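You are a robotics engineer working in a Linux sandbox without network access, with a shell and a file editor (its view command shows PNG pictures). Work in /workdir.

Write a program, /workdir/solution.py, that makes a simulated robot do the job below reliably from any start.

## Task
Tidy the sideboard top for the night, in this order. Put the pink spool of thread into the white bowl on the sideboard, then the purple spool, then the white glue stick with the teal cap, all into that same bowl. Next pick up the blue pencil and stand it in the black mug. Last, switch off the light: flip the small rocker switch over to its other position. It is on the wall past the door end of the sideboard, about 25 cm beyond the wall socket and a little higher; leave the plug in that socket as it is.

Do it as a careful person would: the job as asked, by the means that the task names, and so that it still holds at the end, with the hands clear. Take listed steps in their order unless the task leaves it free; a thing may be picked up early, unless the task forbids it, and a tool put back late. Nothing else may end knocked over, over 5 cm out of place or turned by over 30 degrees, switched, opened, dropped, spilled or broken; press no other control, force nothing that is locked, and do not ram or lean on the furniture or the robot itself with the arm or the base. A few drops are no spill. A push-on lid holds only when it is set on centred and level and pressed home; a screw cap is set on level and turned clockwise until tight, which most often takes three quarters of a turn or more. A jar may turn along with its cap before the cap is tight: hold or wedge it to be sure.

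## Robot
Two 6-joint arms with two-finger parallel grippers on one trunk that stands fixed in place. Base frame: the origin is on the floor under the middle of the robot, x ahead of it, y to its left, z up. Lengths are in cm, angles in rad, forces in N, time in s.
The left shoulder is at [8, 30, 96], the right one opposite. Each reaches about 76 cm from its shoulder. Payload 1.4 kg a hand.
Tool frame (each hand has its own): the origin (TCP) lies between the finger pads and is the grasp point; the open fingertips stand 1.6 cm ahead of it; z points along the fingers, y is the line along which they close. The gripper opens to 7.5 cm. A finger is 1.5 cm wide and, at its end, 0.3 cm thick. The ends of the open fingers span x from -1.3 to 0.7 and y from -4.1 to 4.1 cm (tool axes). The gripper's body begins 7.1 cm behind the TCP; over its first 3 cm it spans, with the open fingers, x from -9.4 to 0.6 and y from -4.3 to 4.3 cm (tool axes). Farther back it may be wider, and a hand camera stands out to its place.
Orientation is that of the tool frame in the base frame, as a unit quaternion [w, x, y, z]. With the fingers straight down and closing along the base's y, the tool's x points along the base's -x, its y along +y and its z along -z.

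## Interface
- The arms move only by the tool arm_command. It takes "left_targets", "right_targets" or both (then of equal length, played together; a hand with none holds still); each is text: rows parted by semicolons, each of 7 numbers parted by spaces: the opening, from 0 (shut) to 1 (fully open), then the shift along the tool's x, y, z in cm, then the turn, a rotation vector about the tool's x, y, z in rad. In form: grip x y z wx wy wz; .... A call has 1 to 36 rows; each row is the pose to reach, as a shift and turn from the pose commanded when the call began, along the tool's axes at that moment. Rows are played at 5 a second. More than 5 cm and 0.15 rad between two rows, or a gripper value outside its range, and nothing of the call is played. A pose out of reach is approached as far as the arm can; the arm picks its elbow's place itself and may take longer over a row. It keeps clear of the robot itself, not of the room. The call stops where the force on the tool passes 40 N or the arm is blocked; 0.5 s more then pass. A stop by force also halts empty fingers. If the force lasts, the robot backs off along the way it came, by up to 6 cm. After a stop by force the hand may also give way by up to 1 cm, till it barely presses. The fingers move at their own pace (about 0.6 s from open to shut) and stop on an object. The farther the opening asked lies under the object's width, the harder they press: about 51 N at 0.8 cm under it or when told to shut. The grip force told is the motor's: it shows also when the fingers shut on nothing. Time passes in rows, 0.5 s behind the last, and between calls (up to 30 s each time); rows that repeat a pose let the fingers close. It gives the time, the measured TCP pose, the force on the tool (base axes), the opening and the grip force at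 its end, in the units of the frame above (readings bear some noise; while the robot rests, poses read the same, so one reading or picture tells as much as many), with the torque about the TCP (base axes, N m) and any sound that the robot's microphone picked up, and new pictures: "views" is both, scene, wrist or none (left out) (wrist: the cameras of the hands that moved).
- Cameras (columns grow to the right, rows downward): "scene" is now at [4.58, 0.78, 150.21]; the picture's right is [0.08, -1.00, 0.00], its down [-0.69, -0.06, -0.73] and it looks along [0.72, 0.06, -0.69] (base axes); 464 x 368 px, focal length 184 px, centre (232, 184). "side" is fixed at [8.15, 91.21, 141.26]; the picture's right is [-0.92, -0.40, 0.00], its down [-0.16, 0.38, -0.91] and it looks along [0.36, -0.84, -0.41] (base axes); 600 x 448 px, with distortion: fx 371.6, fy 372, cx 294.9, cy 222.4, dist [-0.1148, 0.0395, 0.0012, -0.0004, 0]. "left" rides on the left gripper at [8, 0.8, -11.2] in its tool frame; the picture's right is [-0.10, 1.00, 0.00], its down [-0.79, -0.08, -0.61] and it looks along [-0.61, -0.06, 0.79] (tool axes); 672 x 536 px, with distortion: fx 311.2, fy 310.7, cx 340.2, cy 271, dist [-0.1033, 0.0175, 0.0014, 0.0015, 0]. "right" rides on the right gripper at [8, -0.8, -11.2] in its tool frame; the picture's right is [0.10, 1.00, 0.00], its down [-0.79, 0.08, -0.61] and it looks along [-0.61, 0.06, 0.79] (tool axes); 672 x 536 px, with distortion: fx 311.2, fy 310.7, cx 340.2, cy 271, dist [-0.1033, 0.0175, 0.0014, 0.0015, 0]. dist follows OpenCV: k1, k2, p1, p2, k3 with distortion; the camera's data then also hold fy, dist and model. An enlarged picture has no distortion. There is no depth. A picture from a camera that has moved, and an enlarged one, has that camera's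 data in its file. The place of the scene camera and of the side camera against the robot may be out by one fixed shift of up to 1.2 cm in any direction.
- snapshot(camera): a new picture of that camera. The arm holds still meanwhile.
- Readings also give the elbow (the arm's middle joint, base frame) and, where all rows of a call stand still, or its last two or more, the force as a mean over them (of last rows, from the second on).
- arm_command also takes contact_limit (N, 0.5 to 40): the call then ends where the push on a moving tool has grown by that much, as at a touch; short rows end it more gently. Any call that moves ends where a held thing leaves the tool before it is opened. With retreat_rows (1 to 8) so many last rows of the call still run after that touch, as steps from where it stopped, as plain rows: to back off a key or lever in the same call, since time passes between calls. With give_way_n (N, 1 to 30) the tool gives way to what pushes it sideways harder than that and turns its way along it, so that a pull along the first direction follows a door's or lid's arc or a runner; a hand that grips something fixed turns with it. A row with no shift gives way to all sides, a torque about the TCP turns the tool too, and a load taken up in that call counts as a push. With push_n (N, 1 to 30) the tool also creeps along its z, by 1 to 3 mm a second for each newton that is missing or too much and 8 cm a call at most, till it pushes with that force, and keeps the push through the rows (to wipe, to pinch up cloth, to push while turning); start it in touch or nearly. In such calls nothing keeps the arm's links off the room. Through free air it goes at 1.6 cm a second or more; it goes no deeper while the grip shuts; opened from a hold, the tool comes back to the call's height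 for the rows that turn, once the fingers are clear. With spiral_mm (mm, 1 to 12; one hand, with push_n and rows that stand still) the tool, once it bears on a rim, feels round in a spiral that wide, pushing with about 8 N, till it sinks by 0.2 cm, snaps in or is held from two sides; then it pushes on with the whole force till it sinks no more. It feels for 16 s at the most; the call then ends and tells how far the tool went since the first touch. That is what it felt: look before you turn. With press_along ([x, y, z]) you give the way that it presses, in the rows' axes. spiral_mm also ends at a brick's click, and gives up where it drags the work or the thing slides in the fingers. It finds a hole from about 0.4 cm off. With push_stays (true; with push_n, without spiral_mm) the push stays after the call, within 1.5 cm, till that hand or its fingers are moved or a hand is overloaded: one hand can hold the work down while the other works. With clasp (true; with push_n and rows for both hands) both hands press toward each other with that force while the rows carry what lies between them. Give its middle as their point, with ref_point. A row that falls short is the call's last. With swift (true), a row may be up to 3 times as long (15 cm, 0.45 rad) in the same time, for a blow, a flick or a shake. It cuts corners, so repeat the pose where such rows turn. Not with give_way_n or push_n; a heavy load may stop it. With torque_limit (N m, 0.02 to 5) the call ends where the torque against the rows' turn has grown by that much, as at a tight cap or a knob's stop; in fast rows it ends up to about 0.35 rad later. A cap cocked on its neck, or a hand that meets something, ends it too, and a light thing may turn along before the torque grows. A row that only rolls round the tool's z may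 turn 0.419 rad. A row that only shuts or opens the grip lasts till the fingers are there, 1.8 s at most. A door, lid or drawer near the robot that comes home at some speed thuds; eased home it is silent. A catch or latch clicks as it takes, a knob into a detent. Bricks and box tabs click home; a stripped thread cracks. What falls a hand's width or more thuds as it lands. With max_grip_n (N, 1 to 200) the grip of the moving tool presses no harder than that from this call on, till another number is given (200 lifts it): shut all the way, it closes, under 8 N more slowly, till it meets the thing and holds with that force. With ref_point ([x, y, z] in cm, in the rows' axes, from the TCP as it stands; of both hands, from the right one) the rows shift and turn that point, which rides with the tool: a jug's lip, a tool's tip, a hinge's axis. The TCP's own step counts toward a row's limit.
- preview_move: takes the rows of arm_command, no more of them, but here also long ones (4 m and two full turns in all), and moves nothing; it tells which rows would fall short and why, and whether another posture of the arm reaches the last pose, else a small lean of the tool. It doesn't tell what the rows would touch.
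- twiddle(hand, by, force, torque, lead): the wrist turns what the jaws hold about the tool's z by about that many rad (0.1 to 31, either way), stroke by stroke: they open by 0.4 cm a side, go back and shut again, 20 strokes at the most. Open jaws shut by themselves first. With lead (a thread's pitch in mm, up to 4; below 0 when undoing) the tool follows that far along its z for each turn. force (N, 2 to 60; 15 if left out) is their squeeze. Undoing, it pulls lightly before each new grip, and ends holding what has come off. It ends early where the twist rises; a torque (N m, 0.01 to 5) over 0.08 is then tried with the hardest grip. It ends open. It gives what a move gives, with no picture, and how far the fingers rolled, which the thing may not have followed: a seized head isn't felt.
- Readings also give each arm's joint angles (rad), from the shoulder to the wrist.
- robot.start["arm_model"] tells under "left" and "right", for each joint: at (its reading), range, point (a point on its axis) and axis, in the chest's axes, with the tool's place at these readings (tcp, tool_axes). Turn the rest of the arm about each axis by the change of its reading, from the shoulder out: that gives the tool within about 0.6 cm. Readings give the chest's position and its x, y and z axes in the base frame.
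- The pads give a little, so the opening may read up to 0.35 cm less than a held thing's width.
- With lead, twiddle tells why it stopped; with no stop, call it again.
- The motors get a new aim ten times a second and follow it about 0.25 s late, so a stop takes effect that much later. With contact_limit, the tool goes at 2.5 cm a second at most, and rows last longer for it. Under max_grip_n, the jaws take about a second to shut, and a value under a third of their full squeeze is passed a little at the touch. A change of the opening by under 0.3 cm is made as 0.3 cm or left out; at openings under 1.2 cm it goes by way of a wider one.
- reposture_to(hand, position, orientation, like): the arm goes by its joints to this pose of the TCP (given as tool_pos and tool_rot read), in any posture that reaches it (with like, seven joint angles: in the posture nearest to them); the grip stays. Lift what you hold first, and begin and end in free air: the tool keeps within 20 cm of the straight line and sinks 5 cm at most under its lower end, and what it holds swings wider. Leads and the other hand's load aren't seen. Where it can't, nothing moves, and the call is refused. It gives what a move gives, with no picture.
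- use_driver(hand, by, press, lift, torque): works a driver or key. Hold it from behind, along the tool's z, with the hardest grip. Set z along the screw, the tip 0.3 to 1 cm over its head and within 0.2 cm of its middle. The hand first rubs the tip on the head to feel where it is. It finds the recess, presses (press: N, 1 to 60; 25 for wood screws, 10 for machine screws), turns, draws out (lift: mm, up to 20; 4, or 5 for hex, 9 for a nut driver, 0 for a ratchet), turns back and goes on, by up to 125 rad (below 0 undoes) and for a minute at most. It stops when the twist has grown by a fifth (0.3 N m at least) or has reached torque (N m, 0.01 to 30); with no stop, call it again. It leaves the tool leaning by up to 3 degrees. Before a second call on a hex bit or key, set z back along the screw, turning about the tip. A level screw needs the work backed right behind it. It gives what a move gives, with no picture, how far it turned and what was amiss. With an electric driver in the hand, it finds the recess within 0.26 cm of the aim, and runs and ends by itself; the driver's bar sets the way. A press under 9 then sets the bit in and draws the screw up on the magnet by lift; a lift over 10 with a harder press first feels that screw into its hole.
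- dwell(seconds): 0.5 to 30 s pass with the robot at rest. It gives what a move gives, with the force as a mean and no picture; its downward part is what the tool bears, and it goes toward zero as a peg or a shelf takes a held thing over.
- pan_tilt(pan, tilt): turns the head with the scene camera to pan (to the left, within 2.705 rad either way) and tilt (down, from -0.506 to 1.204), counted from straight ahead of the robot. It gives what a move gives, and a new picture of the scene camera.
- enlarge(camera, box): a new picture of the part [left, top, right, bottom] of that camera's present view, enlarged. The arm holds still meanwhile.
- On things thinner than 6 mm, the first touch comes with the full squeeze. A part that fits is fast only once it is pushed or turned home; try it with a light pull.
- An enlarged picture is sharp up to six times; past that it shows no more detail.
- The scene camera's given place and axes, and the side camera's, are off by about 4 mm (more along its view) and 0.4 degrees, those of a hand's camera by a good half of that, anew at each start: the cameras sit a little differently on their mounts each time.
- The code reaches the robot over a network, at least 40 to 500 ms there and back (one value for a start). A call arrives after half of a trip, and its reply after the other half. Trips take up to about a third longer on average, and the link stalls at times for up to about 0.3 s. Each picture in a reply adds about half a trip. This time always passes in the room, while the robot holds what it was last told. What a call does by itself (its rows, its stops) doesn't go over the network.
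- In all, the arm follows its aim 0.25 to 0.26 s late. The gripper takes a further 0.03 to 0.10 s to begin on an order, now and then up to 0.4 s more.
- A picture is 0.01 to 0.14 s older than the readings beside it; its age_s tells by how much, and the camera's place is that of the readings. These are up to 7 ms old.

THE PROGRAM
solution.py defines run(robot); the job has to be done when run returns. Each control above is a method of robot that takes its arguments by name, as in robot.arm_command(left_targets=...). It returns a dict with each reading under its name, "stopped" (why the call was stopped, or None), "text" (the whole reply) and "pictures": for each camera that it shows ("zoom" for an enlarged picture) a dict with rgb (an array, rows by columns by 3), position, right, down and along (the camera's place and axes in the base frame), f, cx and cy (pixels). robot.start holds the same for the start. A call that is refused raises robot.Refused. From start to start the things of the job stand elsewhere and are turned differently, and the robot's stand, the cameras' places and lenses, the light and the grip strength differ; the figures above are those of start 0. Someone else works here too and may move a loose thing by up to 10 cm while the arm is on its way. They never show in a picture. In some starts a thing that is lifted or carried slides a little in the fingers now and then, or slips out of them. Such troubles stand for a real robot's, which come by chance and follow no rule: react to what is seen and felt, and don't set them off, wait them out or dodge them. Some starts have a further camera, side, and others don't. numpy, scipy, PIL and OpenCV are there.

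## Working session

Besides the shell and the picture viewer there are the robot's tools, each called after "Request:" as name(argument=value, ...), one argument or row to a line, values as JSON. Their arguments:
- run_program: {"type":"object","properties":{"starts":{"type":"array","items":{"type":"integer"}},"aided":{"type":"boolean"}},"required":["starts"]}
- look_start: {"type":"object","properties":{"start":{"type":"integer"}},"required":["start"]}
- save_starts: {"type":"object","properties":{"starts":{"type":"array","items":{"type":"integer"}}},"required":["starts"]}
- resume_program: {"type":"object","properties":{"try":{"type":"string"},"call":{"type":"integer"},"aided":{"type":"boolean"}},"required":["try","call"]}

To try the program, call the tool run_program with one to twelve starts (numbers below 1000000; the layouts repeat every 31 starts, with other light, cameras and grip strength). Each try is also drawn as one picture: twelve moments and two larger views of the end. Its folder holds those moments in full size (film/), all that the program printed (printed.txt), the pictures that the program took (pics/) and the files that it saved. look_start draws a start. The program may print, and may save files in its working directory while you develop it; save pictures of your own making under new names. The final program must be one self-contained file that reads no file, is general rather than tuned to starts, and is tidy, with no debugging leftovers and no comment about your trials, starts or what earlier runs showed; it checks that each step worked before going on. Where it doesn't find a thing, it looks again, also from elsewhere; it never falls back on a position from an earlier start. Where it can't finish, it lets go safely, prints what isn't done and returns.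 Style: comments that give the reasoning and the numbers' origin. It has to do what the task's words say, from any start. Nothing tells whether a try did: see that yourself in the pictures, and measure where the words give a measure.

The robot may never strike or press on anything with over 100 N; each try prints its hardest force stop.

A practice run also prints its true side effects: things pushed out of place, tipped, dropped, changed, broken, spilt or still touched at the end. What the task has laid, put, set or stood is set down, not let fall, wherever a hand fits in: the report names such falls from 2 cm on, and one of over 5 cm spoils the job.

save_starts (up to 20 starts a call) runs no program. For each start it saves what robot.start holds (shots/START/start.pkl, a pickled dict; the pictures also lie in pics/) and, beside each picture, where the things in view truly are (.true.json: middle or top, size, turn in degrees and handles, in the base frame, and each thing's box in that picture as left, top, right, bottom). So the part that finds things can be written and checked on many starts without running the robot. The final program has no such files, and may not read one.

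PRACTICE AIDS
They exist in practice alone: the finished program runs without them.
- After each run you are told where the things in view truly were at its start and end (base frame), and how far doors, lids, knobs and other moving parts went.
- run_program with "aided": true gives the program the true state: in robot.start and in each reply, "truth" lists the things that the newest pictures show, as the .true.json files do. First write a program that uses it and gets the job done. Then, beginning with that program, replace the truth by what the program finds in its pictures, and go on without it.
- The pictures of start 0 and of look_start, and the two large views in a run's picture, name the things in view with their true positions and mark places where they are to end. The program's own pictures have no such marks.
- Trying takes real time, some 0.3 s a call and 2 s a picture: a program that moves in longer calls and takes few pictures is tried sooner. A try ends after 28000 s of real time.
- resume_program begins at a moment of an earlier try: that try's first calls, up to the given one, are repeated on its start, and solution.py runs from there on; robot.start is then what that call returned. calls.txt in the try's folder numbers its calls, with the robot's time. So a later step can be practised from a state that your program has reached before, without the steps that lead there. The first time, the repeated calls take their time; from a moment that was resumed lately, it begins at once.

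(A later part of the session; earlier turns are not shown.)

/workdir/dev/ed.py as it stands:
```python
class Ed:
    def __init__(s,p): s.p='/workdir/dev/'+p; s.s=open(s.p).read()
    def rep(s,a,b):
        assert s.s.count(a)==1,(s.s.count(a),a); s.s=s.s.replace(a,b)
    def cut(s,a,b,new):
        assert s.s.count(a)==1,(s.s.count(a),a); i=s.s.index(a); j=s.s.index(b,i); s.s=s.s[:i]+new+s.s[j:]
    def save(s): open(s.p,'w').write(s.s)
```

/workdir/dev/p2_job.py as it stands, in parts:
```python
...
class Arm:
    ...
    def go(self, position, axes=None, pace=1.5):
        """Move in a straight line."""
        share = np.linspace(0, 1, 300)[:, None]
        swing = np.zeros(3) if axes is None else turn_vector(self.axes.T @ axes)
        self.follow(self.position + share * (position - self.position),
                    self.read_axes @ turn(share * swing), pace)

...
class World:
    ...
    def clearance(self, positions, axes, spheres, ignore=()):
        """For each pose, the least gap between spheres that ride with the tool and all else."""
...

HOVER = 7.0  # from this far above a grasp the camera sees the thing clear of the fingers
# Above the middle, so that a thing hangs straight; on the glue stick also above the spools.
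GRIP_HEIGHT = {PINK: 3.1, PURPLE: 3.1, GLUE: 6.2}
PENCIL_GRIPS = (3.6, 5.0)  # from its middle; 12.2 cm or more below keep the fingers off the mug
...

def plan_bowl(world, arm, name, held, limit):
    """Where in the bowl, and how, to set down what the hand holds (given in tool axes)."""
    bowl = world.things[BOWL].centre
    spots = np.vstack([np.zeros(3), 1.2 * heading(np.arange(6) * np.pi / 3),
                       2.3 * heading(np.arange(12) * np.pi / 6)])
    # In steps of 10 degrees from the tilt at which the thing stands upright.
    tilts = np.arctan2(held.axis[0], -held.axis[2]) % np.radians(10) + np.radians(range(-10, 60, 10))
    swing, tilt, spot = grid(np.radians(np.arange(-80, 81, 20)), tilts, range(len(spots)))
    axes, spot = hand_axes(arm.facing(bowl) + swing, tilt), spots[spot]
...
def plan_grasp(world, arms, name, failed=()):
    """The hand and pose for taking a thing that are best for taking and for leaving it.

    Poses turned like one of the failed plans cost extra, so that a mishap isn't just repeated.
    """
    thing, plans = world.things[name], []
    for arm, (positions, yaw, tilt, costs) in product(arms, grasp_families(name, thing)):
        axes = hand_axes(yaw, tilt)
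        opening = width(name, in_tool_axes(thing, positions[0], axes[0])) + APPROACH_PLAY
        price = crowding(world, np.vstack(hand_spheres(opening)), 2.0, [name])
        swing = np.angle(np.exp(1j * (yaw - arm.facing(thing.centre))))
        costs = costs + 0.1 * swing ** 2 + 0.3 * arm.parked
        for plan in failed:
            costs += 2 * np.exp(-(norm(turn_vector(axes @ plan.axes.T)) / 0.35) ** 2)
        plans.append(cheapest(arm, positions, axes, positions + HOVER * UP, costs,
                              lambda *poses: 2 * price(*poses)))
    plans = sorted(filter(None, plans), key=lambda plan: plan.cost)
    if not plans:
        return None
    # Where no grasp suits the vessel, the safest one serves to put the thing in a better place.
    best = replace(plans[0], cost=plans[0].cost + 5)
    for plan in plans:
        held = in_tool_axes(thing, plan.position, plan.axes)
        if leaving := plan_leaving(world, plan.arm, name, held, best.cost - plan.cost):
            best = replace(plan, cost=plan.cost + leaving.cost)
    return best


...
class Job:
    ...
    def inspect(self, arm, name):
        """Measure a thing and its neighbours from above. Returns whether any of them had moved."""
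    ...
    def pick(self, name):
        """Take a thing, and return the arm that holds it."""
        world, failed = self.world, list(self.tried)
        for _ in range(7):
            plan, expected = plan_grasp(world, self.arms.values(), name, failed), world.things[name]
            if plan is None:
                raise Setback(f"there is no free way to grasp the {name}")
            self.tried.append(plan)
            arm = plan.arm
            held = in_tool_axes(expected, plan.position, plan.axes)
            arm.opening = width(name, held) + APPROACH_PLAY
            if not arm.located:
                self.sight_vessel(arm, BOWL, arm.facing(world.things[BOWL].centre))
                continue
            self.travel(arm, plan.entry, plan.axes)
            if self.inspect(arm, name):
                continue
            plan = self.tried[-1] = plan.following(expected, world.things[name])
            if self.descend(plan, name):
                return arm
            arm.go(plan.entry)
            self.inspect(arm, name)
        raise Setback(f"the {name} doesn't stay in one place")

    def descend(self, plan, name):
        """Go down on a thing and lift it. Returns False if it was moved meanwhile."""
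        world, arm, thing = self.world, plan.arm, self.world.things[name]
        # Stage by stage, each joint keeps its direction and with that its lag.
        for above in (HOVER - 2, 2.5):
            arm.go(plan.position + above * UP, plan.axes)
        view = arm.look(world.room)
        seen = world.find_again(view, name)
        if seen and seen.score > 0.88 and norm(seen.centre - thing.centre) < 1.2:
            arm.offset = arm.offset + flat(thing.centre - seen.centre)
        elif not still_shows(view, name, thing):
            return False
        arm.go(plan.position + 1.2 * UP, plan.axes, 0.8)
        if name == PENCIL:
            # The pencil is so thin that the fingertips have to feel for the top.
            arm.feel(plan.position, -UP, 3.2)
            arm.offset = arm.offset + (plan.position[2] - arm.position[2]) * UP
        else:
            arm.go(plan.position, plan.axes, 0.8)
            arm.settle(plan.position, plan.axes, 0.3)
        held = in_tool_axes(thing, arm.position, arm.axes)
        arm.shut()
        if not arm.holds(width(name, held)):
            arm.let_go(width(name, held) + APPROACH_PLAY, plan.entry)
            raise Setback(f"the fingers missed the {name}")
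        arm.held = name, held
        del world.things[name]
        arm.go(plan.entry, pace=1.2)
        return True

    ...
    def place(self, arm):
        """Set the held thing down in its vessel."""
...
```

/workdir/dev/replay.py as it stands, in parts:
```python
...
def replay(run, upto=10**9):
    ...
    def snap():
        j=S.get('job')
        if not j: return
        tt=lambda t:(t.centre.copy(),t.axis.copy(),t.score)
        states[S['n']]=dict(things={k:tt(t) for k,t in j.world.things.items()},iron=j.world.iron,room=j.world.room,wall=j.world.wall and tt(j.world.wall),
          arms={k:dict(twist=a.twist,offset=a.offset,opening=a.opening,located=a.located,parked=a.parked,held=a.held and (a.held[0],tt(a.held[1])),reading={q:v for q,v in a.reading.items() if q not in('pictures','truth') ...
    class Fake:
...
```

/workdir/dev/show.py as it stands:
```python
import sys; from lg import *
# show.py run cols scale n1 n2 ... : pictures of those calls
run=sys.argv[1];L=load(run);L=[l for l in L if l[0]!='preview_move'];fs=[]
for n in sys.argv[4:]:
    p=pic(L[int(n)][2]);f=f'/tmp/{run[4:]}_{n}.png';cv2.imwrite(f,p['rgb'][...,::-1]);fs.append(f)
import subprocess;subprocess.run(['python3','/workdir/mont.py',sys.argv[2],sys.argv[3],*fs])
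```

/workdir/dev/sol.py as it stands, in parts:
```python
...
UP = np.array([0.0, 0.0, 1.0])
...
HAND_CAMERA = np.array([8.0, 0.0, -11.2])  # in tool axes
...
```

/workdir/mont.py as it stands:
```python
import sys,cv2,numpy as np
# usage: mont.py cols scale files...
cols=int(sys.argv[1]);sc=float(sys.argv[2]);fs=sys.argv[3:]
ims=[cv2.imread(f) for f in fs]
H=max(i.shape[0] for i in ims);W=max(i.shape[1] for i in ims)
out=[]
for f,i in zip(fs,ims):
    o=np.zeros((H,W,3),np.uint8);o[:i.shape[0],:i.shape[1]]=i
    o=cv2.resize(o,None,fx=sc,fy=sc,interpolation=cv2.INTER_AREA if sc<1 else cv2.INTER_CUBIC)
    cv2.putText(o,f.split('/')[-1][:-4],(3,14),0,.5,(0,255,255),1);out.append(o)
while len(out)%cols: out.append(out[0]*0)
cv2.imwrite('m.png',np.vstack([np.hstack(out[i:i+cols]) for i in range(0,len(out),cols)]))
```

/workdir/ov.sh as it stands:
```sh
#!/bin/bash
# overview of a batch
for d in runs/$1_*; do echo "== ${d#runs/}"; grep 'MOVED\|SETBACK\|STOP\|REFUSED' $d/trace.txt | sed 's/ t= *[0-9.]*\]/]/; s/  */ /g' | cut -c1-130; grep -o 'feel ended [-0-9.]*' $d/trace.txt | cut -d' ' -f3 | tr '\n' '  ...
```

```bash
cd /workdir && sed -n 318,362p dev/p1_sight.py; cat dev/build.py; ls dev
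```

```text
        left, top, width, height = cv2.boundingRect(blob)
        side = 1.1 * max(width, height)  # leaves room for a part that is hidden
        steps = np.linspace(-side, side, int(np.clip(2 * side, 50, 150)))
        pixels = np.column_stack(grid(left + width / 2 + steps, top + height / 2 + steps))
        lookup = pixels.astype(np.float32)[None]
        self.seen = cv2.remap(blob.astype(np.float32), lookup, None, cv2.INTER_LINEAR)[0] > 0.5
        blind = cv2.remap(view.blind, lookup, None, cv2.INTER_NEAREST, None,
                          cv2.BORDER_CONSTANT, 1)[0]
        self.open = self.seen | (blind == 0)
        self.pixels, self.rays = pixels, view.rays(pixels)

    def drawn(self, thing):
        """Which of the samples would show the coloured part, if the hand hid none of it."""
        entries = [ray_entry(self.view.position, self.rays, thing, p) for p in self.shape.parts]
        return entries[0] < np.min(entries[1:], 0)

    def fit(self, axis, height, by_size=False):
        """Slide the thing, its middle at this height, until its picture lies on the blob.

        With by_size it also moves along the line of sight until the two are equally large. So
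        it does when the camera looks nearly level, where the height says little about distance.
        """
        view, middle = self.view, self.pixels[self.seen].mean(0)
        to_colour = np.mean(self.shape.parts[0][1:]) * axis
        colour = view.at_height(middle, height + to_colour[2])
        if view.rays(middle)[2] > -0.35:
            by_size, colour = True, view.position + 15 * view.rays(middle)
        for _ in range(8 if by_size else 2):
            drawn = self.drawn(Thing(colour - to_colour, axis)) & self.open
            if not drawn.any():
                break
            wanted = view.project(colour) + middle - self.pixels[drawn].mean(0)
            reach = norm(colour - view.position) * np.sqrt(drawn.sum() / self.seen.sum())
            colour = (view.position + reach * view.rays(wanted) if by_size
                      else view.at_height(wanted, colour[2]))
        thing = Thing(colour - to_colour, axis)
        drawn = self.drawn(thing)
        # A sliver fits nearly anywhere, so what is hidden counts as half a miss.
        weights = np.where(self.open, 1.0, 0.5)
        overlap = (drawn & self.seen).sum() / max(weights[drawn | self.seen].sum(), 1)
        return replace(thing, score=overlap * (abs(thing.centre[2] - height) < 2.5))


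def patches(view, name):
    """The largest blobs of a thing's colour."""
import sys
s=open('/workdir/dev/p1_sight.py').read()+open('/workdir/dev/p2_job.py').read()
open('/workdir/dev/sol.py','w').write(s)
if len(sys.argv)>1: s+="\nexec(open('/workdir/dev/%s.py').read())\n"%sys.argv[1]
open('/workdir/solution.py','w').write(s)
__pycache__
build.py
ed.py
kin.py
lg.py
looks.pkl
p1_sight.py
p2_job.py
replay.py
shim.py
shim_hooks.py
show.py
sol.py
t1.py
t10.py
t11.py
t12.py
t13.py
t14.py
t15.py
t16.py
t17.py
t18.py
t2.py
t3.py
t4.py
t5.py
t6.py
t7.py
t8.py
t9.py
vis.py
```

```bash
cd /workdir && sed -i 's/dict(twist=a.twist,offset/dict(bias=a.bias,doubt=a.doubt,offset/' dev/replay.py && python3 dev/show.py 012_start22 3 0.7 54 55 59
```

```text
(no output)
```

View /workdir/m.png

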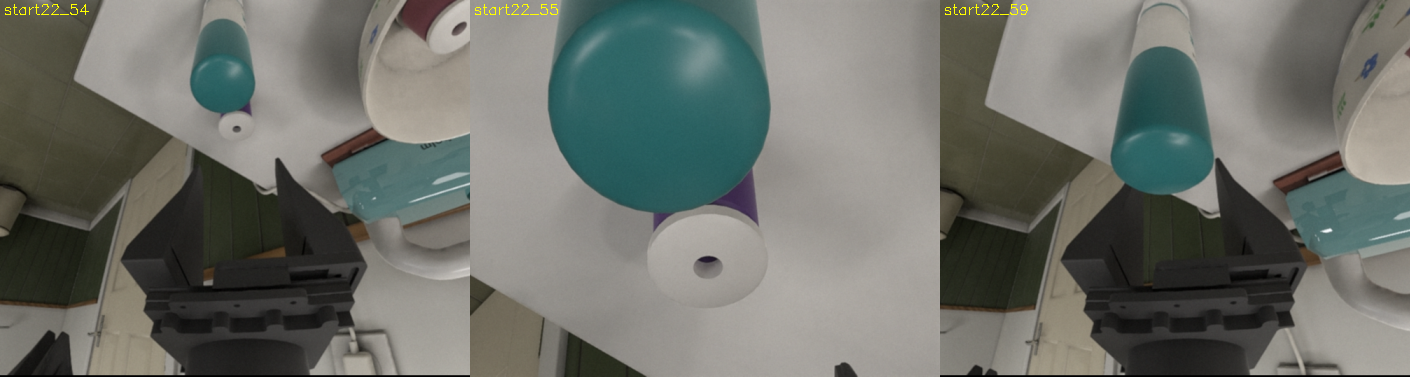

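```bash
cd /workdir/dev && cat > /tmp/e.py <<'EOF'
from ed import Ed
e=Ed('p2_job.py')
e.rep('''HOVER = 7.0  # from this far above a grasp the camera sees the thing clear of the fingers
''','''HOVER = 7.0  # from this far above a grasp the camera sees the thing clear of the fingers
LAST_LOOK = 2.5  # and from this far above it, still beyond their tips
''')
e.rep('''def plan_bowl(world, arm, name, held, limit):''','''def hiding(world, name):
    """A price on a neighbour that stands between the hand's camera and the thing it goes for."""
    ray = np.column_stack([np.linspace(HAND_CAMERA, [1.0, 0.0, 1.0], 12), np.zeros(12)])

    def price(positions, axes, entries):
        gap = np.minimum(*(world.clearance(places, axes, ray, [name])
                           for places in (positions + LAST_LOOK * UP, entries)))
        return 1.5 * (1 - gap).clip(0, 1)
    return price


def plan_bowl(world, arm, name, held, limit):''')
e.rep('''    thing, plans = world.things[name], []
''','''    thing, plans, hidden = world.things[name], [], hiding(world, name)
''')
e.rep('''lambda *poses: 2 * price(*poses)))''','''lambda *poses: 2 * price(*poses) + hidden(*poses)))''')
e.rep('''for above in (HOVER - 2, 2.5):''','''for above in (HOVER - 2, LAST_LOOK):''')
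e.rep('''            arm.go(plan.entry)
            self.inspect(arm, name)
''','''            arm.go(plan.entry)
            if not self.inspect(arm, name):  # it is still there, but hidden from this side
                failed.append(plan)
''')
e.rep('''Returns False if it was moved meanwhile.''','''Returns False if it no longer shows in its place.''')
e.save()
EOF
python3 /tmp/e.py 2>&1 || PYTHONPATH=. python3 /tmp/e.py; cd .. && python3 dev/build.py shim && cat dev/t6.py | head -50; cat dev/shim_hooks.py | head -120
```

```text
Traceback (most recent call last):
  File "/tmp/e.py", line 1, in <module>
    from ed import Ed
ModuleNotFoundError: No module named 'ed'
import sys,pickle,time; sys.path.insert(0,'/workdir'); from tab import truth
from sol import *
np.set_printoptions(precision=1,suppress=True,linewidth=200)
class R: pass
def mkworld(s):
    w=World();T=truth(s);sp=[PINK,PURPLE]
    for t in T:
        c=np.array(t['centre']);n=t['name']
        if 'spool' in n: w.things[sp.pop(0)]=Thing(c,UP)
        if 'bowl' in n: w.things[BOWL]=Thing(c,UP)
        if 'glue' in n: w.things[GLUE]=Thing(c,UP)
        if n=='pencil': w.things[PENCIL]=Thing(c,heading(np.radians(t['yaw'])))
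        if n=='mug': w.things[MUG]=Thing(c-flat(np.array(t['handles'][0])-c)*.35,UP)
        if 'rocker' in n: w.wall=Thing(c+[.6,0,0],np.array([1.,0,0]))
    return w
def yt(R): 
    f=np.cross(R[:,1],UP);return int(round(np.degrees(bearing(f)))),int(round(np.degrees(np.arctan2(R[:,2]@f,-R[2,2]))))
if __name__=='__main__':
  for s in map(int,sys.argv[1:]):
    r=R();r.start=pickle.load(open(f'shots/{s}/start.pkl','rb'));w=mkworld(s);w.iron=find_iron(View(r.start['pictures']['scene']))
    arms=[Arm(r,h) for h in('left','right')]
    for a in arms:a.parked=a.located=True
    t=time.time();o=f'{s:2d}'
    for n in ORDER:
        p=plan_grasp(w,arms,n)
        if p is None: o+=' | NONE';w.things.pop(n);continue
        h=in_tool_axes(w.things[n],p.position,p.axes);l=plan_leaving(w,p.arm,n,h)
        c1=w.clearance(p.position[None],p.axes[None],np.vstack(hand_spheres(2*SHAPES[n].radius+APPROACH_PLAY)),[n])[0]
        c2=w.clearance(l.position[None],l.axes[None],np.vstack(hand_spheres(2*SHAPES[n].radius+1)),[n])[0]
        o+=(f' | {p.arm.side[0]} {yt(p.axes)} {c1:.1f}>{yt(l.axes)} {c2:.1f} ${p.cost:.1f}'+(f' {((l.position+l.axes@h.centre)-w.things[BOWL].centre)[:2]}' if n!=PENCIL else '')).replace(', ',',')
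        w.things[n]=Thing(l.position+l.axes@h.centre,l.axes@h.axis)
    print(o,f'{time.time()-t:.0f}s')
def _pl(p): return 'None' if p is None else f'{p.arm.side} {p.position} yt{_yt(p.axes)} ${p.cost:.2f}'
def _w(job): return '\n' + '\n'.join('              ' + _d(n, t) for n, t in job.world.things.items())
_wrap(Job, 'survey', after=lambda r, j, *a: f'survey missing={r}' + _w(j))
_wrap(Job, 'inspect', after=lambda r, j, a, n: f'inspect moved={r} ' + _d(n, j.world.things[n]))
_wrap(Job, 'put_away', before=lambda j, n: f'======== {n}', after=lambda r, j, n: f'put_away {n} -> {r}')
_wrap(Job, 'descend', before=lambda j, p, n: f'descend {_pl(p)}', after=lambda r, j, p, n: f'descend -> {r} held={p.arm.held and (p.arm.held[1].centre, p.arm.held[1].axis)}')
_wrap(Job, 'travel', before=lambda j, a, p, ax, *r: f'travel {a.side} {p} yt{_yt(ax)}')
_wrap(Job, 'measure_vessel', after=lambda r, j, a, v: 'measure ' + _d(v, r))
_wrap(Job, 'vessel_moved', after=lambda r, j, v: f'vessel_moved {r}')
_wrap(Job, 'sight_vessel')
_wrap(Job, 'come_over_vessel', after=lambda r, j, a: 'leave ' + _pl(r))
_wrap(Job, 'pick')
_wrap(World, 'register', after=lambda r, w, a, v, n, s: f'register {n} moved={r} offset={a.offset}')
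_wrap(globals(), 'still_shows', after=lambda r, *a: f'still_shows {r}')
_wrap(Job, 'place', before=lambda j, a: 'place')
_wrap(Job, 'find_switch', after=lambda r, j: _d('switch', r[0]) + f' lean={r[1]}')
_wrap(Job, 'press_rocker', before=lambda j, *a: 'press')
_wrap(Arm, 'look', after=lambda r, a, *x, **k: f'look twist={np.degrees(turn_vector(a.twist) @ a.read_axes)} bias={np.round(np.degrees(a.bias), 1)} yt{_yt(a.axes)}')
_wrap(globals(), 'plan_grasp', after=lambda r, *a: 'plan_grasp ' + _pl(r))
_wrap(globals(), 'find_plate', after=lambda r, *a: _d('switch', r))
_wrap(globals(), 'size_up', after=lambda r, v, n, t: 'size_up ' + _d(n, r) + ' from ' + _d(n, t))
_wrap(Job, 'prepare', before=lambda j: _S.__setitem__('job', j))
_wrap(Arm, 'feel', before=lambda a, l, w, m, **k: f'feel line={l}', after=lambda r, a, l, w, m, **k: f'feel ended {(a.position - l) @ w:.2f} past')
_wrap(globals(), 'find_spool_top', after=lambda r, v, n: f'spool_top {r and r.centre - n}')
_wrap(World, 'notice', after=lambda r, w, v, n: f'notice {r}')
_wrap(globals(), 'plan_top', after=lambda r, *a: 'plan_top ' + _pl(r))
```

```bash
cd /workdir && grep -c hiding solution.py && PYTHONPATH=dev python3 dev/t6.py 22 25 18 0 5 6 27 28 29 30 | cut -c1-230
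```

```text
2Traceback (most recent call last):
  File "/workdir/dev/t6.py", line 1, in <module>
    import sys,pickle,time; sys.path.insert(0,'/workdir'); from tab import truth
                                                           ^^^^^^^^^^^^^^^^^^^^^
  File "/workdir/tab.py", line 2, in <module>
    import numpy as np, cv2
ModuleNotFoundError: No module named 'cv2'
```

Request:
run_program(
  starts=[22,0,5,6,27,28,29,30],
  aided=true,
)

```text
start 22: the program ran to its end; ended at 268 s after 179 calls; force stops 0; side effects: none; picture: runs/013_start22/film.png
truly, at the start (base frame, cm): thread spool middle [45.1, -5.1, 82.1], turned -179.0 degrees; finished blue flower bowl middle [44.0, 10.0, 83.0], turned 90.0 degrees; thread spool middle [39.2, -5.0, 82.1], turned -152.0 degrees; glue stick middle [33.9, -0.7, 84.8], turned 129.0 degrees; pencil middle [36.9, 26.7, 80.4], turned -107.0 degrees; mug middle [55.0, 36.3, 84.7], turned -8.0 degrees; light switch rocker middle [68.4, -35.0, 119.3], turned to 7.0 degrees (shut -7.0, open 7.0); iron heat dial middle [58.8, 9.5, 88.5], turned to 0.0 degrees (shut 0.0, open 270.0); silicone iron rest middle [58.8, 11.0, 80.3], turned -90.0 degrees; iron middle [58.8, 11.0, 88.2], turned -90.0 degrees; iron cord middle [60.8, -12.7, 73.8]; gift card middle [37.8, 62.0, 80.2], its own corners [[34.5, 68.6, 80.0], [33.6, 55.9, 80.0], [41.1, 55.4, 80.0], [42.0, 68.1, 80.0]], 100% lying open; ink pad middle [57.8, 59.0, 80.8], turned -90.0 degrees; iron plug middle [68.8, -11.0, 104.0], turned -90.0 degrees; top sideboard drawer middle [42.2, 57.0, 63.0], slid to 0.0 (shut 0.0, open 30.8)
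truly, at the end (base frame, cm): thread spool middle [42.0, 8.9, 82.6], turned 177.0 degrees; finished blue flower bowl middle [44.0, 10.0, 83.0], turned 90.0 degrees; thread spool middle [45.9, 8.3, 82.6], turned 115.0 degrees; glue stick middle [45.6, 11.7, 85.3], turned 150.0 degrees; pencil middle [52.1, 38.0, 87.7], turned -61.0 degrees; mug middle [55.0, 36.3, 84.7], turned -8.0 degrees; light switch rocker middle [68.4, -35.0, 119.3], turned to -7.0 degrees (shut -7.0, open 7.0); gift card middle [37.8, 62.0, 80.2], its own corners [[34.5, 68.6, 80.0], [33.6, 55.9, 80.0], [41.1, 55.4, 80.0], [42.0, 68.1, 80.0]], 100% lying open; ink pad middle [57.8, 59.0, 80.8], turned -90.0 degrees; iron plug middle [68.8, -11.0, 104.0], turned -90.0 degrees; craft stamp middle [59.8, 71.0, 83.9], turned -90.0 degrees; iron cord middle [60.8, -12.7, 73.8]
truly, parts that move: light switch rocker turns from -7 (shut) to 7 (open) degrees: 7 at the start, -7 to 7 on the way, -7 at the end; iron heat dial turns from 0 (shut) to 270 (open) degrees: 0 at the start, 0 to 0 on the way, 0 at the end; top sideboard drawer slides from 0 (shut) to 308 (open) mm: 0 at the start, 0 to 0 on the way, 0 at the end; right sideboard door turns from 0 (shut) to 108 (open) degrees: 0 at the start, 0 to 0 on the way, 0 at the end
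All done.

start 0: the program ran to its end; ended at 289 s after 177 calls; force stops 0; side effects: none; picture: runs/013_start0/film.png
truly, at the start (base frame, cm): thread spool middle [53.6, -0.1, 82.1], turned 79.0 degrees; finished blue flower bowl middle [43.3, 19.5, 83.0], turned 2.0 degrees; thread spool middle [41.4, -0.7, 82.1], turned 61.0 degrees; glue stick middle [33.9, 0.4, 84.8], turned -77.0 degrees; pencil middle [38.1, 35.9, 80.4], turned -53.0 degrees; mug middle [61.7, 41.0, 84.7], turned 82.0 degrees; light switch rocker middle [73.4, -30.0, 119.3], turned to 7.0 degrees (shut -7.0, open 7.0); iron heat dial middle [63.8, 14.5, 88.5], turned to 0.0 degrees (shut 0.0, open 270.0); iron middle [63.8, 16.0, 88.2], turned -90.0 degrees; silicone iron rest middle [63.8, 16.0, 80.3], turned -90.0 degrees; iron cord middle [65.8, -7.7, 73.8]; gift card middle [42.8, 67.0, 80.2], its own corners [[39.5, 73.6, 80.0], [38.6, 60.9, 80.0], [46.1, 60.4, 80.0], [47.0, 73.1, 80.0]], 100% lying open; ink pad middle [62.8, 64.0, 80.8], turned -90.0 degrees; top sideboard drawer middle [47.2, 62.0, 63.0], slid to 0.0 (shut 0.0, open 30.8); iron plug middle [73.8, -6.0, 104.0], turned -90.0 degrees
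truly, at the end (base frame, cm): thread spool middle [40.9, 19.5, 82.6], turned 84.0 degrees; finished blue flower bowl middle [43.3, 19.5, 83.0], turned 2.0 degrees; thread spool middle [44.6, 17.4, 82.6], turned 37.0 degrees; glue stick middle [44.8, 21.3, 85.3], turned -51.0 degrees; pencil middle [60.0, 40.3, 87.8], turned -45.0 degrees; mug middle [61.7, 41.0, 84.7], turned 82.0 degrees; light switch rocker middle [73.4, -30.0, 119.3], turned to -7.0 degrees (shut -7.0, open 7.0); gift card middle [42.8, 67.0, 80.2], its own corners [[39.5, 73.6, 80.0], [38.6, 60.9, 80.0], [46.1, 60.4, 80.0], [47.0, 73.1, 80.0]], 100% lying open; ink pad middle [62.8, 64.0, 80.8], turned -90.0 degrees
truly, parts that move: light switch rocker turns from -7 (shut) to 7 (open) degrees: 7 at the start, -7 to 7 on the way, -7 at the end; iron heat dial turns from 0 (shut) to 270 (open) degrees: 0 at the start, 0 to 0 on the way, 0 at the end; top sideboard drawer slides from 0 (shut) to 308 (open) mm: 0 at the start, 0 to 0 on the way, 0 at the end; right sideboard door turns from 0 (shut) to 108 (open) degrees: 0 at the start, 0 to 0 on the way, 0 at the end
All done.

start 5: the program ran to its end; ended at 326 s after 189 calls; force stops 0; side effects: none; picture: runs/013_start5/film.png
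truly, at the start (base frame, cm): thread spool middle [34.4, -4.6, 82.1], turned 68.0 degrees; finished blue flower bowl middle [41.3, 7.7, 83.0], turned -165.0 degrees; thread spool middle [40.4, -12.9, 82.1], turned -141.0 degrees; glue stick middle [29.1, -6.7, 84.8], turned -64.0 degrees; pencil middle [35.9, 28.0, 80.4], turned -106.0 degrees; mug middle [47.6, 33.7, 84.7], turned -135.0 degrees; light switch rocker middle [68.4, -40.0, 119.3], turned to 7.0 degrees (shut -7.0, open 7.0); gift card middle [37.8, 57.0, 80.2], its own corners [[34.5, 63.6, 80.0], [33.6, 50.9, 80.0], [41.1, 50.4, 80.0], [42.0, 63.1, 80.0]], 100% lying open; iron cord middle [60.8, -17.7, 73.8]; ink pad middle [57.8, 54.0, 80.8], turned -90.0 degrees; silicone iron rest middle [58.8, 6.0, 80.3], turned -90.0 degrees; iron heat dial middle [58.8, 4.5, 88.5], turned to 0.0 degrees (shut 0.0, open 270.0); iron middle [58.8, 6.0, 88.2], turned -90.0 degrees; top sideboard drawer middle [42.2, 52.0, 63.0], slid to 0.0 (shut 0.0, open 30.8); iron plug middle [68.8, -16.0, 104.0], turned -90.0 degrees; craft stamp middle [59.8, 66.0, 83.9], turned -90.0 degrees
truly, at the end (base frame, cm): thread spool middle [39.1, 8.6, 82.6], turned 37.0 degrees; finished blue flower bowl middle [41.3, 7.7, 83.0], turned -165.0 degrees; thread spool middle [42.9, 9.0, 82.6], turned -143.0 degrees; glue stick middle [41.3, 5.3, 85.3], turned -66.0 degrees; pencil middle [48.4, 37.8, 88.8], turned 107.0 degrees; mug middle [47.6, 33.7, 84.7], turned -135.0 degrees; light switch rocker middle [68.4, -40.0, 119.3], turned to -7.0 degrees (shut -7.0, open 7.0); gift card middle [37.8, 57.0, 80.2], its own corners [[34.5, 63.6, 80.0], [33.6, 50.9, 80.0], [41.1, 50.4, 80.0], [42.0, 63.1, 80.0]], 100% lying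 open; ink pad middle [57.8, 54.0, 80.8], turned -90.0 degrees; iron plug middle [68.8, -16.0, 104.0], turned -90.0 degrees; craft stamp middle [59.8, 66.0, 83.9], turned -90.0 degrees; iron cord middle [60.8, -17.7, 73.8]
truly, parts that move: light switch rocker turns from -7 (shut) to 7 (open) degrees: 7 at the start, -7 to 7 on the way, -7 at the end; iron heat dial turns from 0 (shut) to 270 (open) degrees: 0 at the start, 0 to 0 on the way, 0 at the end; top sideboard drawer slides from 0 (shut) to 308 (open) mm: 0 at the start, 0 to 0 on the way, 0 at the end; right sideboard door turns from 0 (shut) to 108 (open) degrees: 0 at the start, 0 to 0 on the way, 0 at the end
All done.

start 6: the program ran to its end; ended at 281 s after 191 calls; force stops 0; side effects: none; picture: runs/013_start6/film.png
truly, at the start (base frame, cm): thread spool middle [45.3, -6.0, 82.1], turned 40.0 degrees; finished blue flower bowl middle [52.4, 13.7, 83.0], turned -89.0 degrees; thread spool middle [47.8, 1.7, 82.1], turned -59.0 degrees; glue stick middle [40.5, 15.0, 84.8], turned 69.0 degrees; pencil middle [42.9, 29.4, 80.4], turned -54.0 degrees; mug middle [62.4, 33.5, 84.7], turned 143.0 degrees; light switch rocker middle [78.4, -35.0, 119.3], turned to 7.0 degrees (shut -7.0, open 7.0); gift card middle [47.8, 62.0, 80.2], its own corners [[44.5, 68.6, 80.0], [43.6, 55.9, 80.0], [51.1, 55.4, 80.0], [52.0, 68.1, 80.0]], 100% lying open; iron heat dial middle [68.8, 9.5, 88.5], turned to 0.0 degrees (shut 0.0, open 270.0); silicone iron rest middle [68.8, 11.0, 80.3], turned -90.0 degrees; iron middle [68.8, 11.0, 88.2], turned -90.0 degrees; iron cord middle [70.8, -12.7, 73.8]; top sideboard drawer middle [52.2, 57.0, 63.0], slid to 0.0 (shut 0.0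, open 30.8); ink pad middle [67.8, 59.0, 80.8], turned -90.0 degrees
truly, at the end (base frame, cm): thread spool middle [49.4, 12.6, 82.6], turned 98.0 degrees; finished blue flower bowl middle [51.5, 12.8, 83.0], turned -82.0 degrees; thread spool middle [52.0, 14.7, 82.6], turned -49.0 degrees; glue stick middle [53.1, 10.7, 85.3], turned 77.0 degrees; pencil middle [62.3, 33.6, 87.8], turned -29.0 degrees; mug middle [62.4, 33.5, 84.7], turned 143.0 degrees; light switch rocker middle [78.4, -35.0, 119.3], turned to -7.0 degrees (shut -7.0, open 7.0); gift card middle [47.8, 62.0, 80.2], its own corners [[44.5, 68.6, 80.0], [43.6, 55.9, 80.0], [51.1, 55.4, 80.0], [52.0, 68.1, 80.0]], 100% lying open; stained plywood gift tag middle [47.8, 79.0, 80.1], turned -81.0 degrees
truly, parts that move: light switch rocker turns from -7 (shut) to 7 (open) degrees: 7 at the start, -7 to 7 on the way, -7 at the end; iron heat dial turns from 0 (shut) to 270 (open) degrees: 0 at the start, 0 to 0 on the way, 0 at the end; top sideboard drawer slides from 0 (shut) to 308 (open) mm: 0 at the start, 0 to 0 on the way, 0 at the end; right sideboard door turns from 0 (shut) to 108 (open) degrees: 0 at the start, 0 to 0 on the way, 0 at the end
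All done.

start 27: the program ran to its end; ended at 277 s after 173 calls; force stops 0; side effects: none; picture: runs/013_start27/film.png
truly, at the start (base frame, cm): thread spool middle [53.8, -8.1, 82.1], turned 96.0 degrees; finished blue flower bowl middle [48.3, 10.4, 83.0], turned 178.0 degrees; thread spool middle [40.1, -6.7, 82.1], turned -91.0 degrees; glue stick middle [44.4, -1.5, 84.8], turned 55.0 degrees; pencil middle [34.9, 28.6, 80.4], turned -93.0 degrees; mug middle [52.6, 35.1, 84.7], turned 36.0 degrees; light switch rocker middle [73.4, -35.0, 119.3], turned to 7.0 degrees (shut -7.0, open 7.0); iron heat dial middle [63.8, 9.5, 88.5], turned to 0.0 degrees (shut 0.0, open 270.0); silicone iron rest middle [63.8, 11.0, 80.3], turned -90.0 degrees; iron middle [63.8, 11.0, 88.2], turned -90.0 degrees; gift card middle [42.8, 62.0, 80.2], its own corners [[39.5, 68.6, 80.0], [38.6, 55.9, 80.0], [46.1, 55.4, 80.0], [47.0, 68.1, 80.0]], 100% lying open; iron cord middle [65.8, -12.7, 73.8]; ink pad middle [62.8, 59.0, 80.8], turned -90.0 degrees; top sideboard drawer middle [47.2, 57.0, 63.0], slid to 0.0 (shut 0.0, open 30.8); iron plug middle [73.8, -11.0, 104.0], turned -90.0 degrees
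truly, at the end (base frame, cm): thread spool middle [46.0, 9.4, 82.6], turned 100.0 degrees; finished blue flower bowl middle [48.3, 10.4, 83.0], turned 178.0 degrees; thread spool middle [50.4, 9.1, 82.6], turned -125.0 degrees; glue stick middle [48.3, 12.3, 85.3], turned 71.0 degrees; pencil middle [50.3, 35.6, 87.8], turned -47.0 degrees; mug middle [52.6, 35.1, 84.7], turned 36.0 degrees; light switch rocker middle [73.4, -35.0, 119.3], turned to -7.0 degrees (shut -7.0, open 7.0); gift card middle [42.8, 62.0, 80.2], its own corners [[39.5, 68.6, 80.0], [38.6, 55.9, 80.0], [46.1, 55.4, 80.0], [47.0, 68.1, 80.0]], 100% lying open; ink pad middle [62.8, 59.0, 80.8], turned -90.0 degrees
truly, parts that move: light switch rocker turns from -7 (shut) to 7 (open) degrees: 7 at the start, -7 to 7 on the way, -7 at the end; iron heat dial turns from 0 (shut) to 270 (open) degrees: 0 at the start, 0 to 0 on the way, 0 at the end; top sideboard drawer slides from 0 (shut) to 308 (open) mm: 0 at the start, 0 to 0 on the way, 0 at the end; right sideboard door turns from 0 (shut) to 108 (open) degrees: 0 at the start, 0 to 0 on the way, 0 at the end
All done.

start 28: the program ran to its end; ended at 280 s after 185 calls; force stops 0; side effects: none; picture: runs/013_start28/film.png
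truly, at the start (base frame, cm): thread spool middle [61.3, -7.3, 82.1], turned 140.0 degrees; finished blue flower bowl middle [54.0, 10.0, 83.0], turned 90.0 degrees; thread spool middle [56.2, -1.4, 82.1], turned -15.0 degrees; glue stick middle [41.7, 0.9, 84.8], turned 115.0 degrees; pencil middle [43.1, 27.4, 80.4], turned 76.0 degrees; mug middle [60.2, 33.3, 84.7], turned 2.0 degrees; light switch rocker middle [78.4, -35.0, 119.3], turned to 7.0 degrees (shut -7.0, open 7.0); gift card middle [47.8, 62.0, 80.2], its own corners [[44.5, 68.6, 80.0], [43.6, 55.9, 80.0], [51.1, 55.4, 80.0], [52.0, 68.1, 80.0]], 100% lying open; iron heat dial middle [68.8, 9.5, 88.5], turned to 0.0 degrees (shut 0.0, open 270.0); silicone iron rest middle [68.8, 11.0, 80.3], turned -90.0 degrees; iron middle [68.8, 11.0, 88.2], turned -90.0 degrees; iron cord middle [70.8, -12.7, 73.8]; top sideboard drawer middle [52.2, 57.0, 63.0], slid to 0.0 (shut 0.0, open 30.8); ink pad middle [67.8, 59.0, 80.8], turned -90.0 degrees
truly, at the end (base frame, cm): thread spool middle [54.7, 12.1, 82.6], turned 170.0 degrees; finished blue flower bowl middle [53.9, 9.7, 83.0], turned 90.0 degrees; thread spool middle [55.2, 7.9, 82.6], turned -85.0 degrees; glue stick middle [51.8, 9.6, 85.3], turned 132.0 degrees; pencil middle [57.5, 34.9, 87.9], turned 131.0 degrees; mug middle [60.2, 33.3, 84.7], turned 2.0 degrees; light switch rocker middle [78.4, -35.0, 119.3], turned to -7.0 degrees (shut -7.0, open 7.0); gift card middle [47.8, 62.0, 80.2], its own corners [[44.5, 68.6, 80.0], [43.6, 55.9, 80.0], [51.1, 55.4, 80.0], [52.0, 68.1, 80.0]], 100% lying open
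truly, parts that move: light switch rocker turns from -7 (shut) to 7 (open) degrees: 7 at the start, -7 to 7 on the way, -7 at the end; iron heat dial turns from 0 (shut) to 270 (open) degrees: 0 at the start, 0 to 0 on the way, 0 at the end; top sideboard drawer slides from 0 (shut) to 308 (open) mm: 0 at the start, 0 to 0 on the way, 0 at the end; right sideboard door turns from 0 (shut) to 108 (open) degrees: 0 at the start, 0 to 0 on the way, 0 at the end
All done.

start 29: the program ran to its end; ended at 325 s after 207 calls; force stops 0; side effects: none; picture: runs/013_start29/film.png
truly, at the start (base frame, cm): thread spool middle [45.7, 0.6, 82.1], turned 92.0 degrees; finished blue flower bowl middle [52.6, 20.4, 83.0], turned -8.0 degrees; thread spool middle [45.7, 6.8, 82.1], turned 23.0 degrees; glue stick middle [40.4, 7.2, 84.8], turned -125.0 degrees; pencil middle [40.4, 34.7, 80.4], turned 105.0 degrees; mug middle [58.9, 40.1, 84.7], turned 51.0 degrees; light switch rocker middle [78.4, -30.0, 119.3], turned to 7.0 degrees (shut -7.0, open 7.0); iron heat dial middle [68.8, 14.5, 88.5], turned to 0.0 degrees (shut 0.0, open 270.0); iron middle [68.8, 16.0, 88.2], turned -90.0 degrees; silicone iron rest middle [68.8, 16.0, 80.3], turned -90.0 degrees; gift card middle [47.8, 67.0, 80.2], its own corners [[44.5, 73.6, 80.0], [43.6, 60.9, 80.0], [51.1, 60.4, 80.0], [52.0, 73.1, 80.0]], 100% lying open; iron cord middle [70.8, -7.7, 73.8]; top sideboard drawer middle [52.2, 62.0, 63.0], slid to 0.0 (shut 0.0, open 30.8); ink pad middle [67.8, 64.0, 80.8], turned -90.0 degrees
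truly, at the end (base frame, cm): thread spool middle [50.5, 21.4, 82.6], turned 90.0 degrees; finished blue flower bowl middle [52.6, 20.4, 83.0], turned -8.0 degrees; thread spool middle [54.6, 21.3, 82.6], turned 32.0 degrees; glue stick middle [52.6, 17.8, 85.3], turned -86.0 degrees; pencil middle [59.6, 37.9, 87.9], turned -35.0 degrees; mug middle [58.9, 40.1, 84.7], turned 51.0 degrees; light switch rocker middle [78.4, -30.0, 119.3], turned to -7.0 degrees (shut -7.0, open 7.0)
truly, parts that move: light switch rocker turns from -7 (shut) to 7 (open) degrees: 7 at the start, -7 to 7 on the way, -7 at the end; iron heat dial turns from 0 (shut) to 270 (open) degrees: 0 at the start, 0 to 0 on the way, 0 at the end; top sideboard drawer slides from 0 (shut) to 308 (open) mm: 0 at the start, 0 to 0 on the way, 0 at the end; right sideboard door turns from 0 (shut) to 108 (open) degrees: 0 at the start, 0 to 0 on the way, 0 at the end
Setback with the pencil: the pencil slipped out of the fingers
All done.

start 30: the program ran to its end; ended at 275 s after 176 calls; force stops 0; side effects: none; picture: runs/013_start30/film.png
truly, at the start (base frame, cm): thread spool middle [33.9, -4.2, 82.1], turned -139.0 degrees; finished blue flower bowl middle [44.0, 10.0, 83.0], turned 90.0 degrees; thread spool middle [39.2, -3.4, 82.1], turned 74.0 degrees; glue stick middle [33.2, 3.6, 84.8], turned -78.0 degrees; pencil middle [37.2, 28.8, 80.4], turned 52.0 degrees; mug middle [50.0, 32.8, 84.7], turned -179.0 degrees; light switch rocker middle [68.4, -35.0, 119.3], turned to 7.0 degrees (shut -7.0, open 7.0); iron heat dial middle [58.8, 9.5, 88.5], turned to 0.0 degrees (shut 0.0, open 270.0); silicone iron rest middle [58.8, 11.0, 80.3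], turned -90.0 degrees; iron middle [58.8, 11.0, 88.2], turned -90.0 degrees; iron cord middle [60.8, -12.7, 73.8]; gift card middle [37.8, 62.0, 80.2], its own corners [[34.5, 68.6, 80.0], [33.6, 55.9, 80.0], [41.1, 55.4, 80.0], [42.0, 68.1, 80.0]], 100% lying open; ink pad middle [57.8, 59.0, 80.8], turned -90.0 degrees; top sideboard drawer middle [42.2, 57.0, 63.0], slid to 0.0 (shut 0.0, open 30.8); iron plug middle [68.8, -11.0, 104.0], turned -90.0 degrees
truly, at the end (base frame, cm): thread spool middle [41.8, 11.4, 82.6], turned -27.0 degrees; finished blue flower bowl middle [44.0, 10.0, 83.0], turned 90.0 degrees; thread spool middle [43.9, 7.6, 82.6], turned 14.0 degrees; glue stick middle [45.3, 11.8, 85.3], turned -66.0 degrees; pencil middle [51.2, 34.6, 87.8], turned -54.0 degrees; mug middle [50.0, 32.8, 84.7], turned -179.0 degrees; light switch rocker middle [68.4, -35.0, 119.3], turned to -7.0 degrees (shut -7.0, open 7.0); gift card middle [37.8, 62.0, 80.2], its own corners [[34.5, 68.6, 80.0], [33.6, 55.9, 80.0], [41.1, 55.4, 80.0], [42.0, 68.1, 80.0]], 100% lying open; stained plywood gift tag middle [37.8, 79.0, 80.1], turned -81.0 degrees; ink pad middle [57.8, 59.0, 80.8], turned -90.0 degrees; iron plug middle [68.8, -11.0, 104.0], turned -90.0 degrees; top sideboard drawer middle [42.2, 57.0, 63.0], slid to 0.0 (shut 0.0, open 30.8)
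truly, parts that move: light switch rocker turns from -7 (shut) to 7 (open) degrees: 7 at the start, -7 to 7 on the way, -7 at the end; iron heat dial turns from 0 (shut) to 270 (open) degrees: 0 at the start, 0 to 0 on the way, 0 at the end; top sideboard drawer slides from 0 (shut) to 308 (open) mm: 0 at the start, 0 to 0 on the way, 0 at the end; right sideboard door turns from 0 (shut) to 108 (open) degrees: 0 at the start, 0 to 0 on the way, 0 at the end
All done.
```

```bash
cd /workdir && ./ov.sh 013; grep -n '======== pencil' runs/013_start5/trace.txt runs/013_start29/trace.txt runs/013_start6/trace.txt
```

```text
== 013_start0
[ 44] MOVED pink spool [41.5, 19.5, 82.8] [40.9, 19.5, 82.6] z [80.4, 85.2] [80.5, 84.8] tilt 0
[ 61] MOVED purple spool [41.4, -0.7, 82.1] [41.2, -1.0, 82.2] z [80.0, 84.3] [80.0, 84.3] tilt 0
[147] MOVED pencil [61.2, 41.1, 89.1] [60.5, 40.8, 87.7] z [80.6, 97.5] [80.5, 95.0] tilt 104
[148] MOVED pencil [60.5, 40.8, 87.7] [60.0, 40.3, 87.8] z [80.5, 95.0] [80.5, 95.0] tilt 111
0.27 0.12 -0.13 -0.58 0.66 -0.03 
== 013_start22
[128] MOVED pencil [36.9, 26.7, 80.4] [37.6, 26.4, 80.4] z [80.0, 80.8] [79.9, 80.9] tilt 23
[149] MOVED pencil [53.1, 38.5, 89.1] [52.9, 38.4, 87.8] z [80.6, 97.5] [80.5, 95.1] tilt 99
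[150] MOVED pencil [52.9, 38.4, 87.8] [52.1, 38.0, 87.7] z [80.5, 95.1] [80.5, 95.0] tilt 102
0.07 0.21 -0.17 -0.98 0.74 -0.01 
== 013_start27
[ 62] MOVED purple spool [40.1, -6.7, 82.1] [40.2, -7.0, 82.2] z [80.0, 84.3] [80.0, 84.3] tilt 0
[144] MOVED pencil [52.2, 35.4, 89.1] [51.4, 36.8, 88.5] z [80.6, 97.5] [80.5, 96.5] tilt 104
[145] MOVED pencil [51.4, 36.8, 88.5] [50.3, 35.6, 87.8] z [80.5, 96.5] [80.6, 95.0] tilt 126
0.18 0.21 0.02 -0.36 -0.77 -0.39 
== 013_start28
[ 86] MOVED purple spool [55.2, 8.2, 82.7] [55.2, 7.9, 82.6] z [80.5, 84.9] [80.5, 84.8] tilt 0
[155] MOVED pencil [59.5, 34.7, 89.1] [58.6, 35.9, 88.5] z [80.7, 97.6] [80.7, 96.3] tilt 89
[156] MOVED pencil [58.6, 35.9, 88.5] [57.5, 34.9, 87.9] z [80.7, 96.3] [80.6, 95.2] tilt 112
-0.08 -0.02 -0.22 0.67 -1.32 0.13 
== 013_start29
[ 87] MOVED purple spool [54.2, 21.2, 82.8] [54.6, 21.3, 82.6] z [80.4, 85.2] [80.5, 84.8] tilt 0
[138] l rows=8 pos=[39.37 40.67 87.78] F=[ 0. 1. -3.] open=0.0 gf=40.7 IH[-2.8 -0.5 5.1] z[79.8, 80.9] STOP stopped in row 8 (left
[138] SETBACK descend the pencil slipped out of the fingers
[175] MOVED pencil [59.1, 37.0, 89.1] [59.6, 37.9, 87.9] z [80.7, 97.5] [80.6, 95.2] tilt 66
0.16 0.81 0.30 -0.16 -0.05 -0.46 0.52 
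== 013_start30
[145] MOVED pencil [52.8, 34.7, 89.1] [51.6, 35.2, 88.2] z [80.6, 97.6] [80.5, 95.8] tilt 114
[146] MOVED pencil [51.6, 35.2, 88.2] [51.2, 34.6, 87.8] z [80.5, 95.8] [80.5, 95.1] tilt 124
0.48 0.04 -0.19 -0.24 -0.72 0.13 
== 013_start5
[130] MOVED pencil [35.9, 28.0, 80.4] [36.9, 27.7, 80.4] z [80.0, 80.8] [79.9, 80.9] tilt 23
[158] MOVED pencil [48.9, 36.9, 89.1] [48.4, 37.8, 88.8] z [80.7, 97.6] [80.6, 96.9] tilt 81
0.05 0.67 0.54 -0.55 -1.29 0.25 
== 013_start6
[ 28] MOVED pink spool [45.3, -6.0, 82.1] [45.1, -6.2, 82.2] z [80.0, 84.3] [80.0, 84.3] tilt 0
[120] MOVED pencil [42.9, 29.4, 80.4] [48.6, 27.0, 80.4] z [80.0, 80.8] [80.0, 80.8] tilt 0
[121] MOVED pencil [48.6, 27.0, 80.4] [51.2, 25.9, 80.4] z [80.0, 80.8] [80.0, 80.8] tilt 0
[140] MOVED pencil [51.2, 25.9, 80.4] [50.8, 25.5, 80.4] z [80.0, 80.8] [80.0, 80.8] tilt 1
[141] MOVED pink spool [50.3, 13.8, 82.6] [49.4, 12.6, 82.6] z [80.5, 84.8] [80.5, 84.8] tilt 0
[141] MOVED purple spool [53.2, 15.5, 82.6] [52.1, 14.7, 82.6] z [80.5, 84.8] [80.5, 84.8] tilt 0
[141] MOVED glue stick [53.8, 11.4, 85.3] [53.1, 10.7, 85.3] z [80.5, 90.2] [80.5, 90.2] tilt 0
[141] MOVED bowl [52.4, 13.7, 83.0] [51.5, 12.8, 83.0] z [80.0, 86.1] [80.0, 86.1] tilt 0
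[161] MOVED pencil [64.0, 34.2, 89.0] [62.3, 33.6, 87.8] z [80.6, 97.5] [80.5, 95.0] tilt 121
0.08 -0.20 -0.17 -0.08 0.15 -0.09 
runs/013_start5/trace.txt:224:[116 t= 199.2] ======== pencil
runs/013_start29/trace.txt:243:[124 t= 191.6] ======== pencil
runs/013_start6/trace.txt:229:[116 t= 170.9] ======== pencil
```

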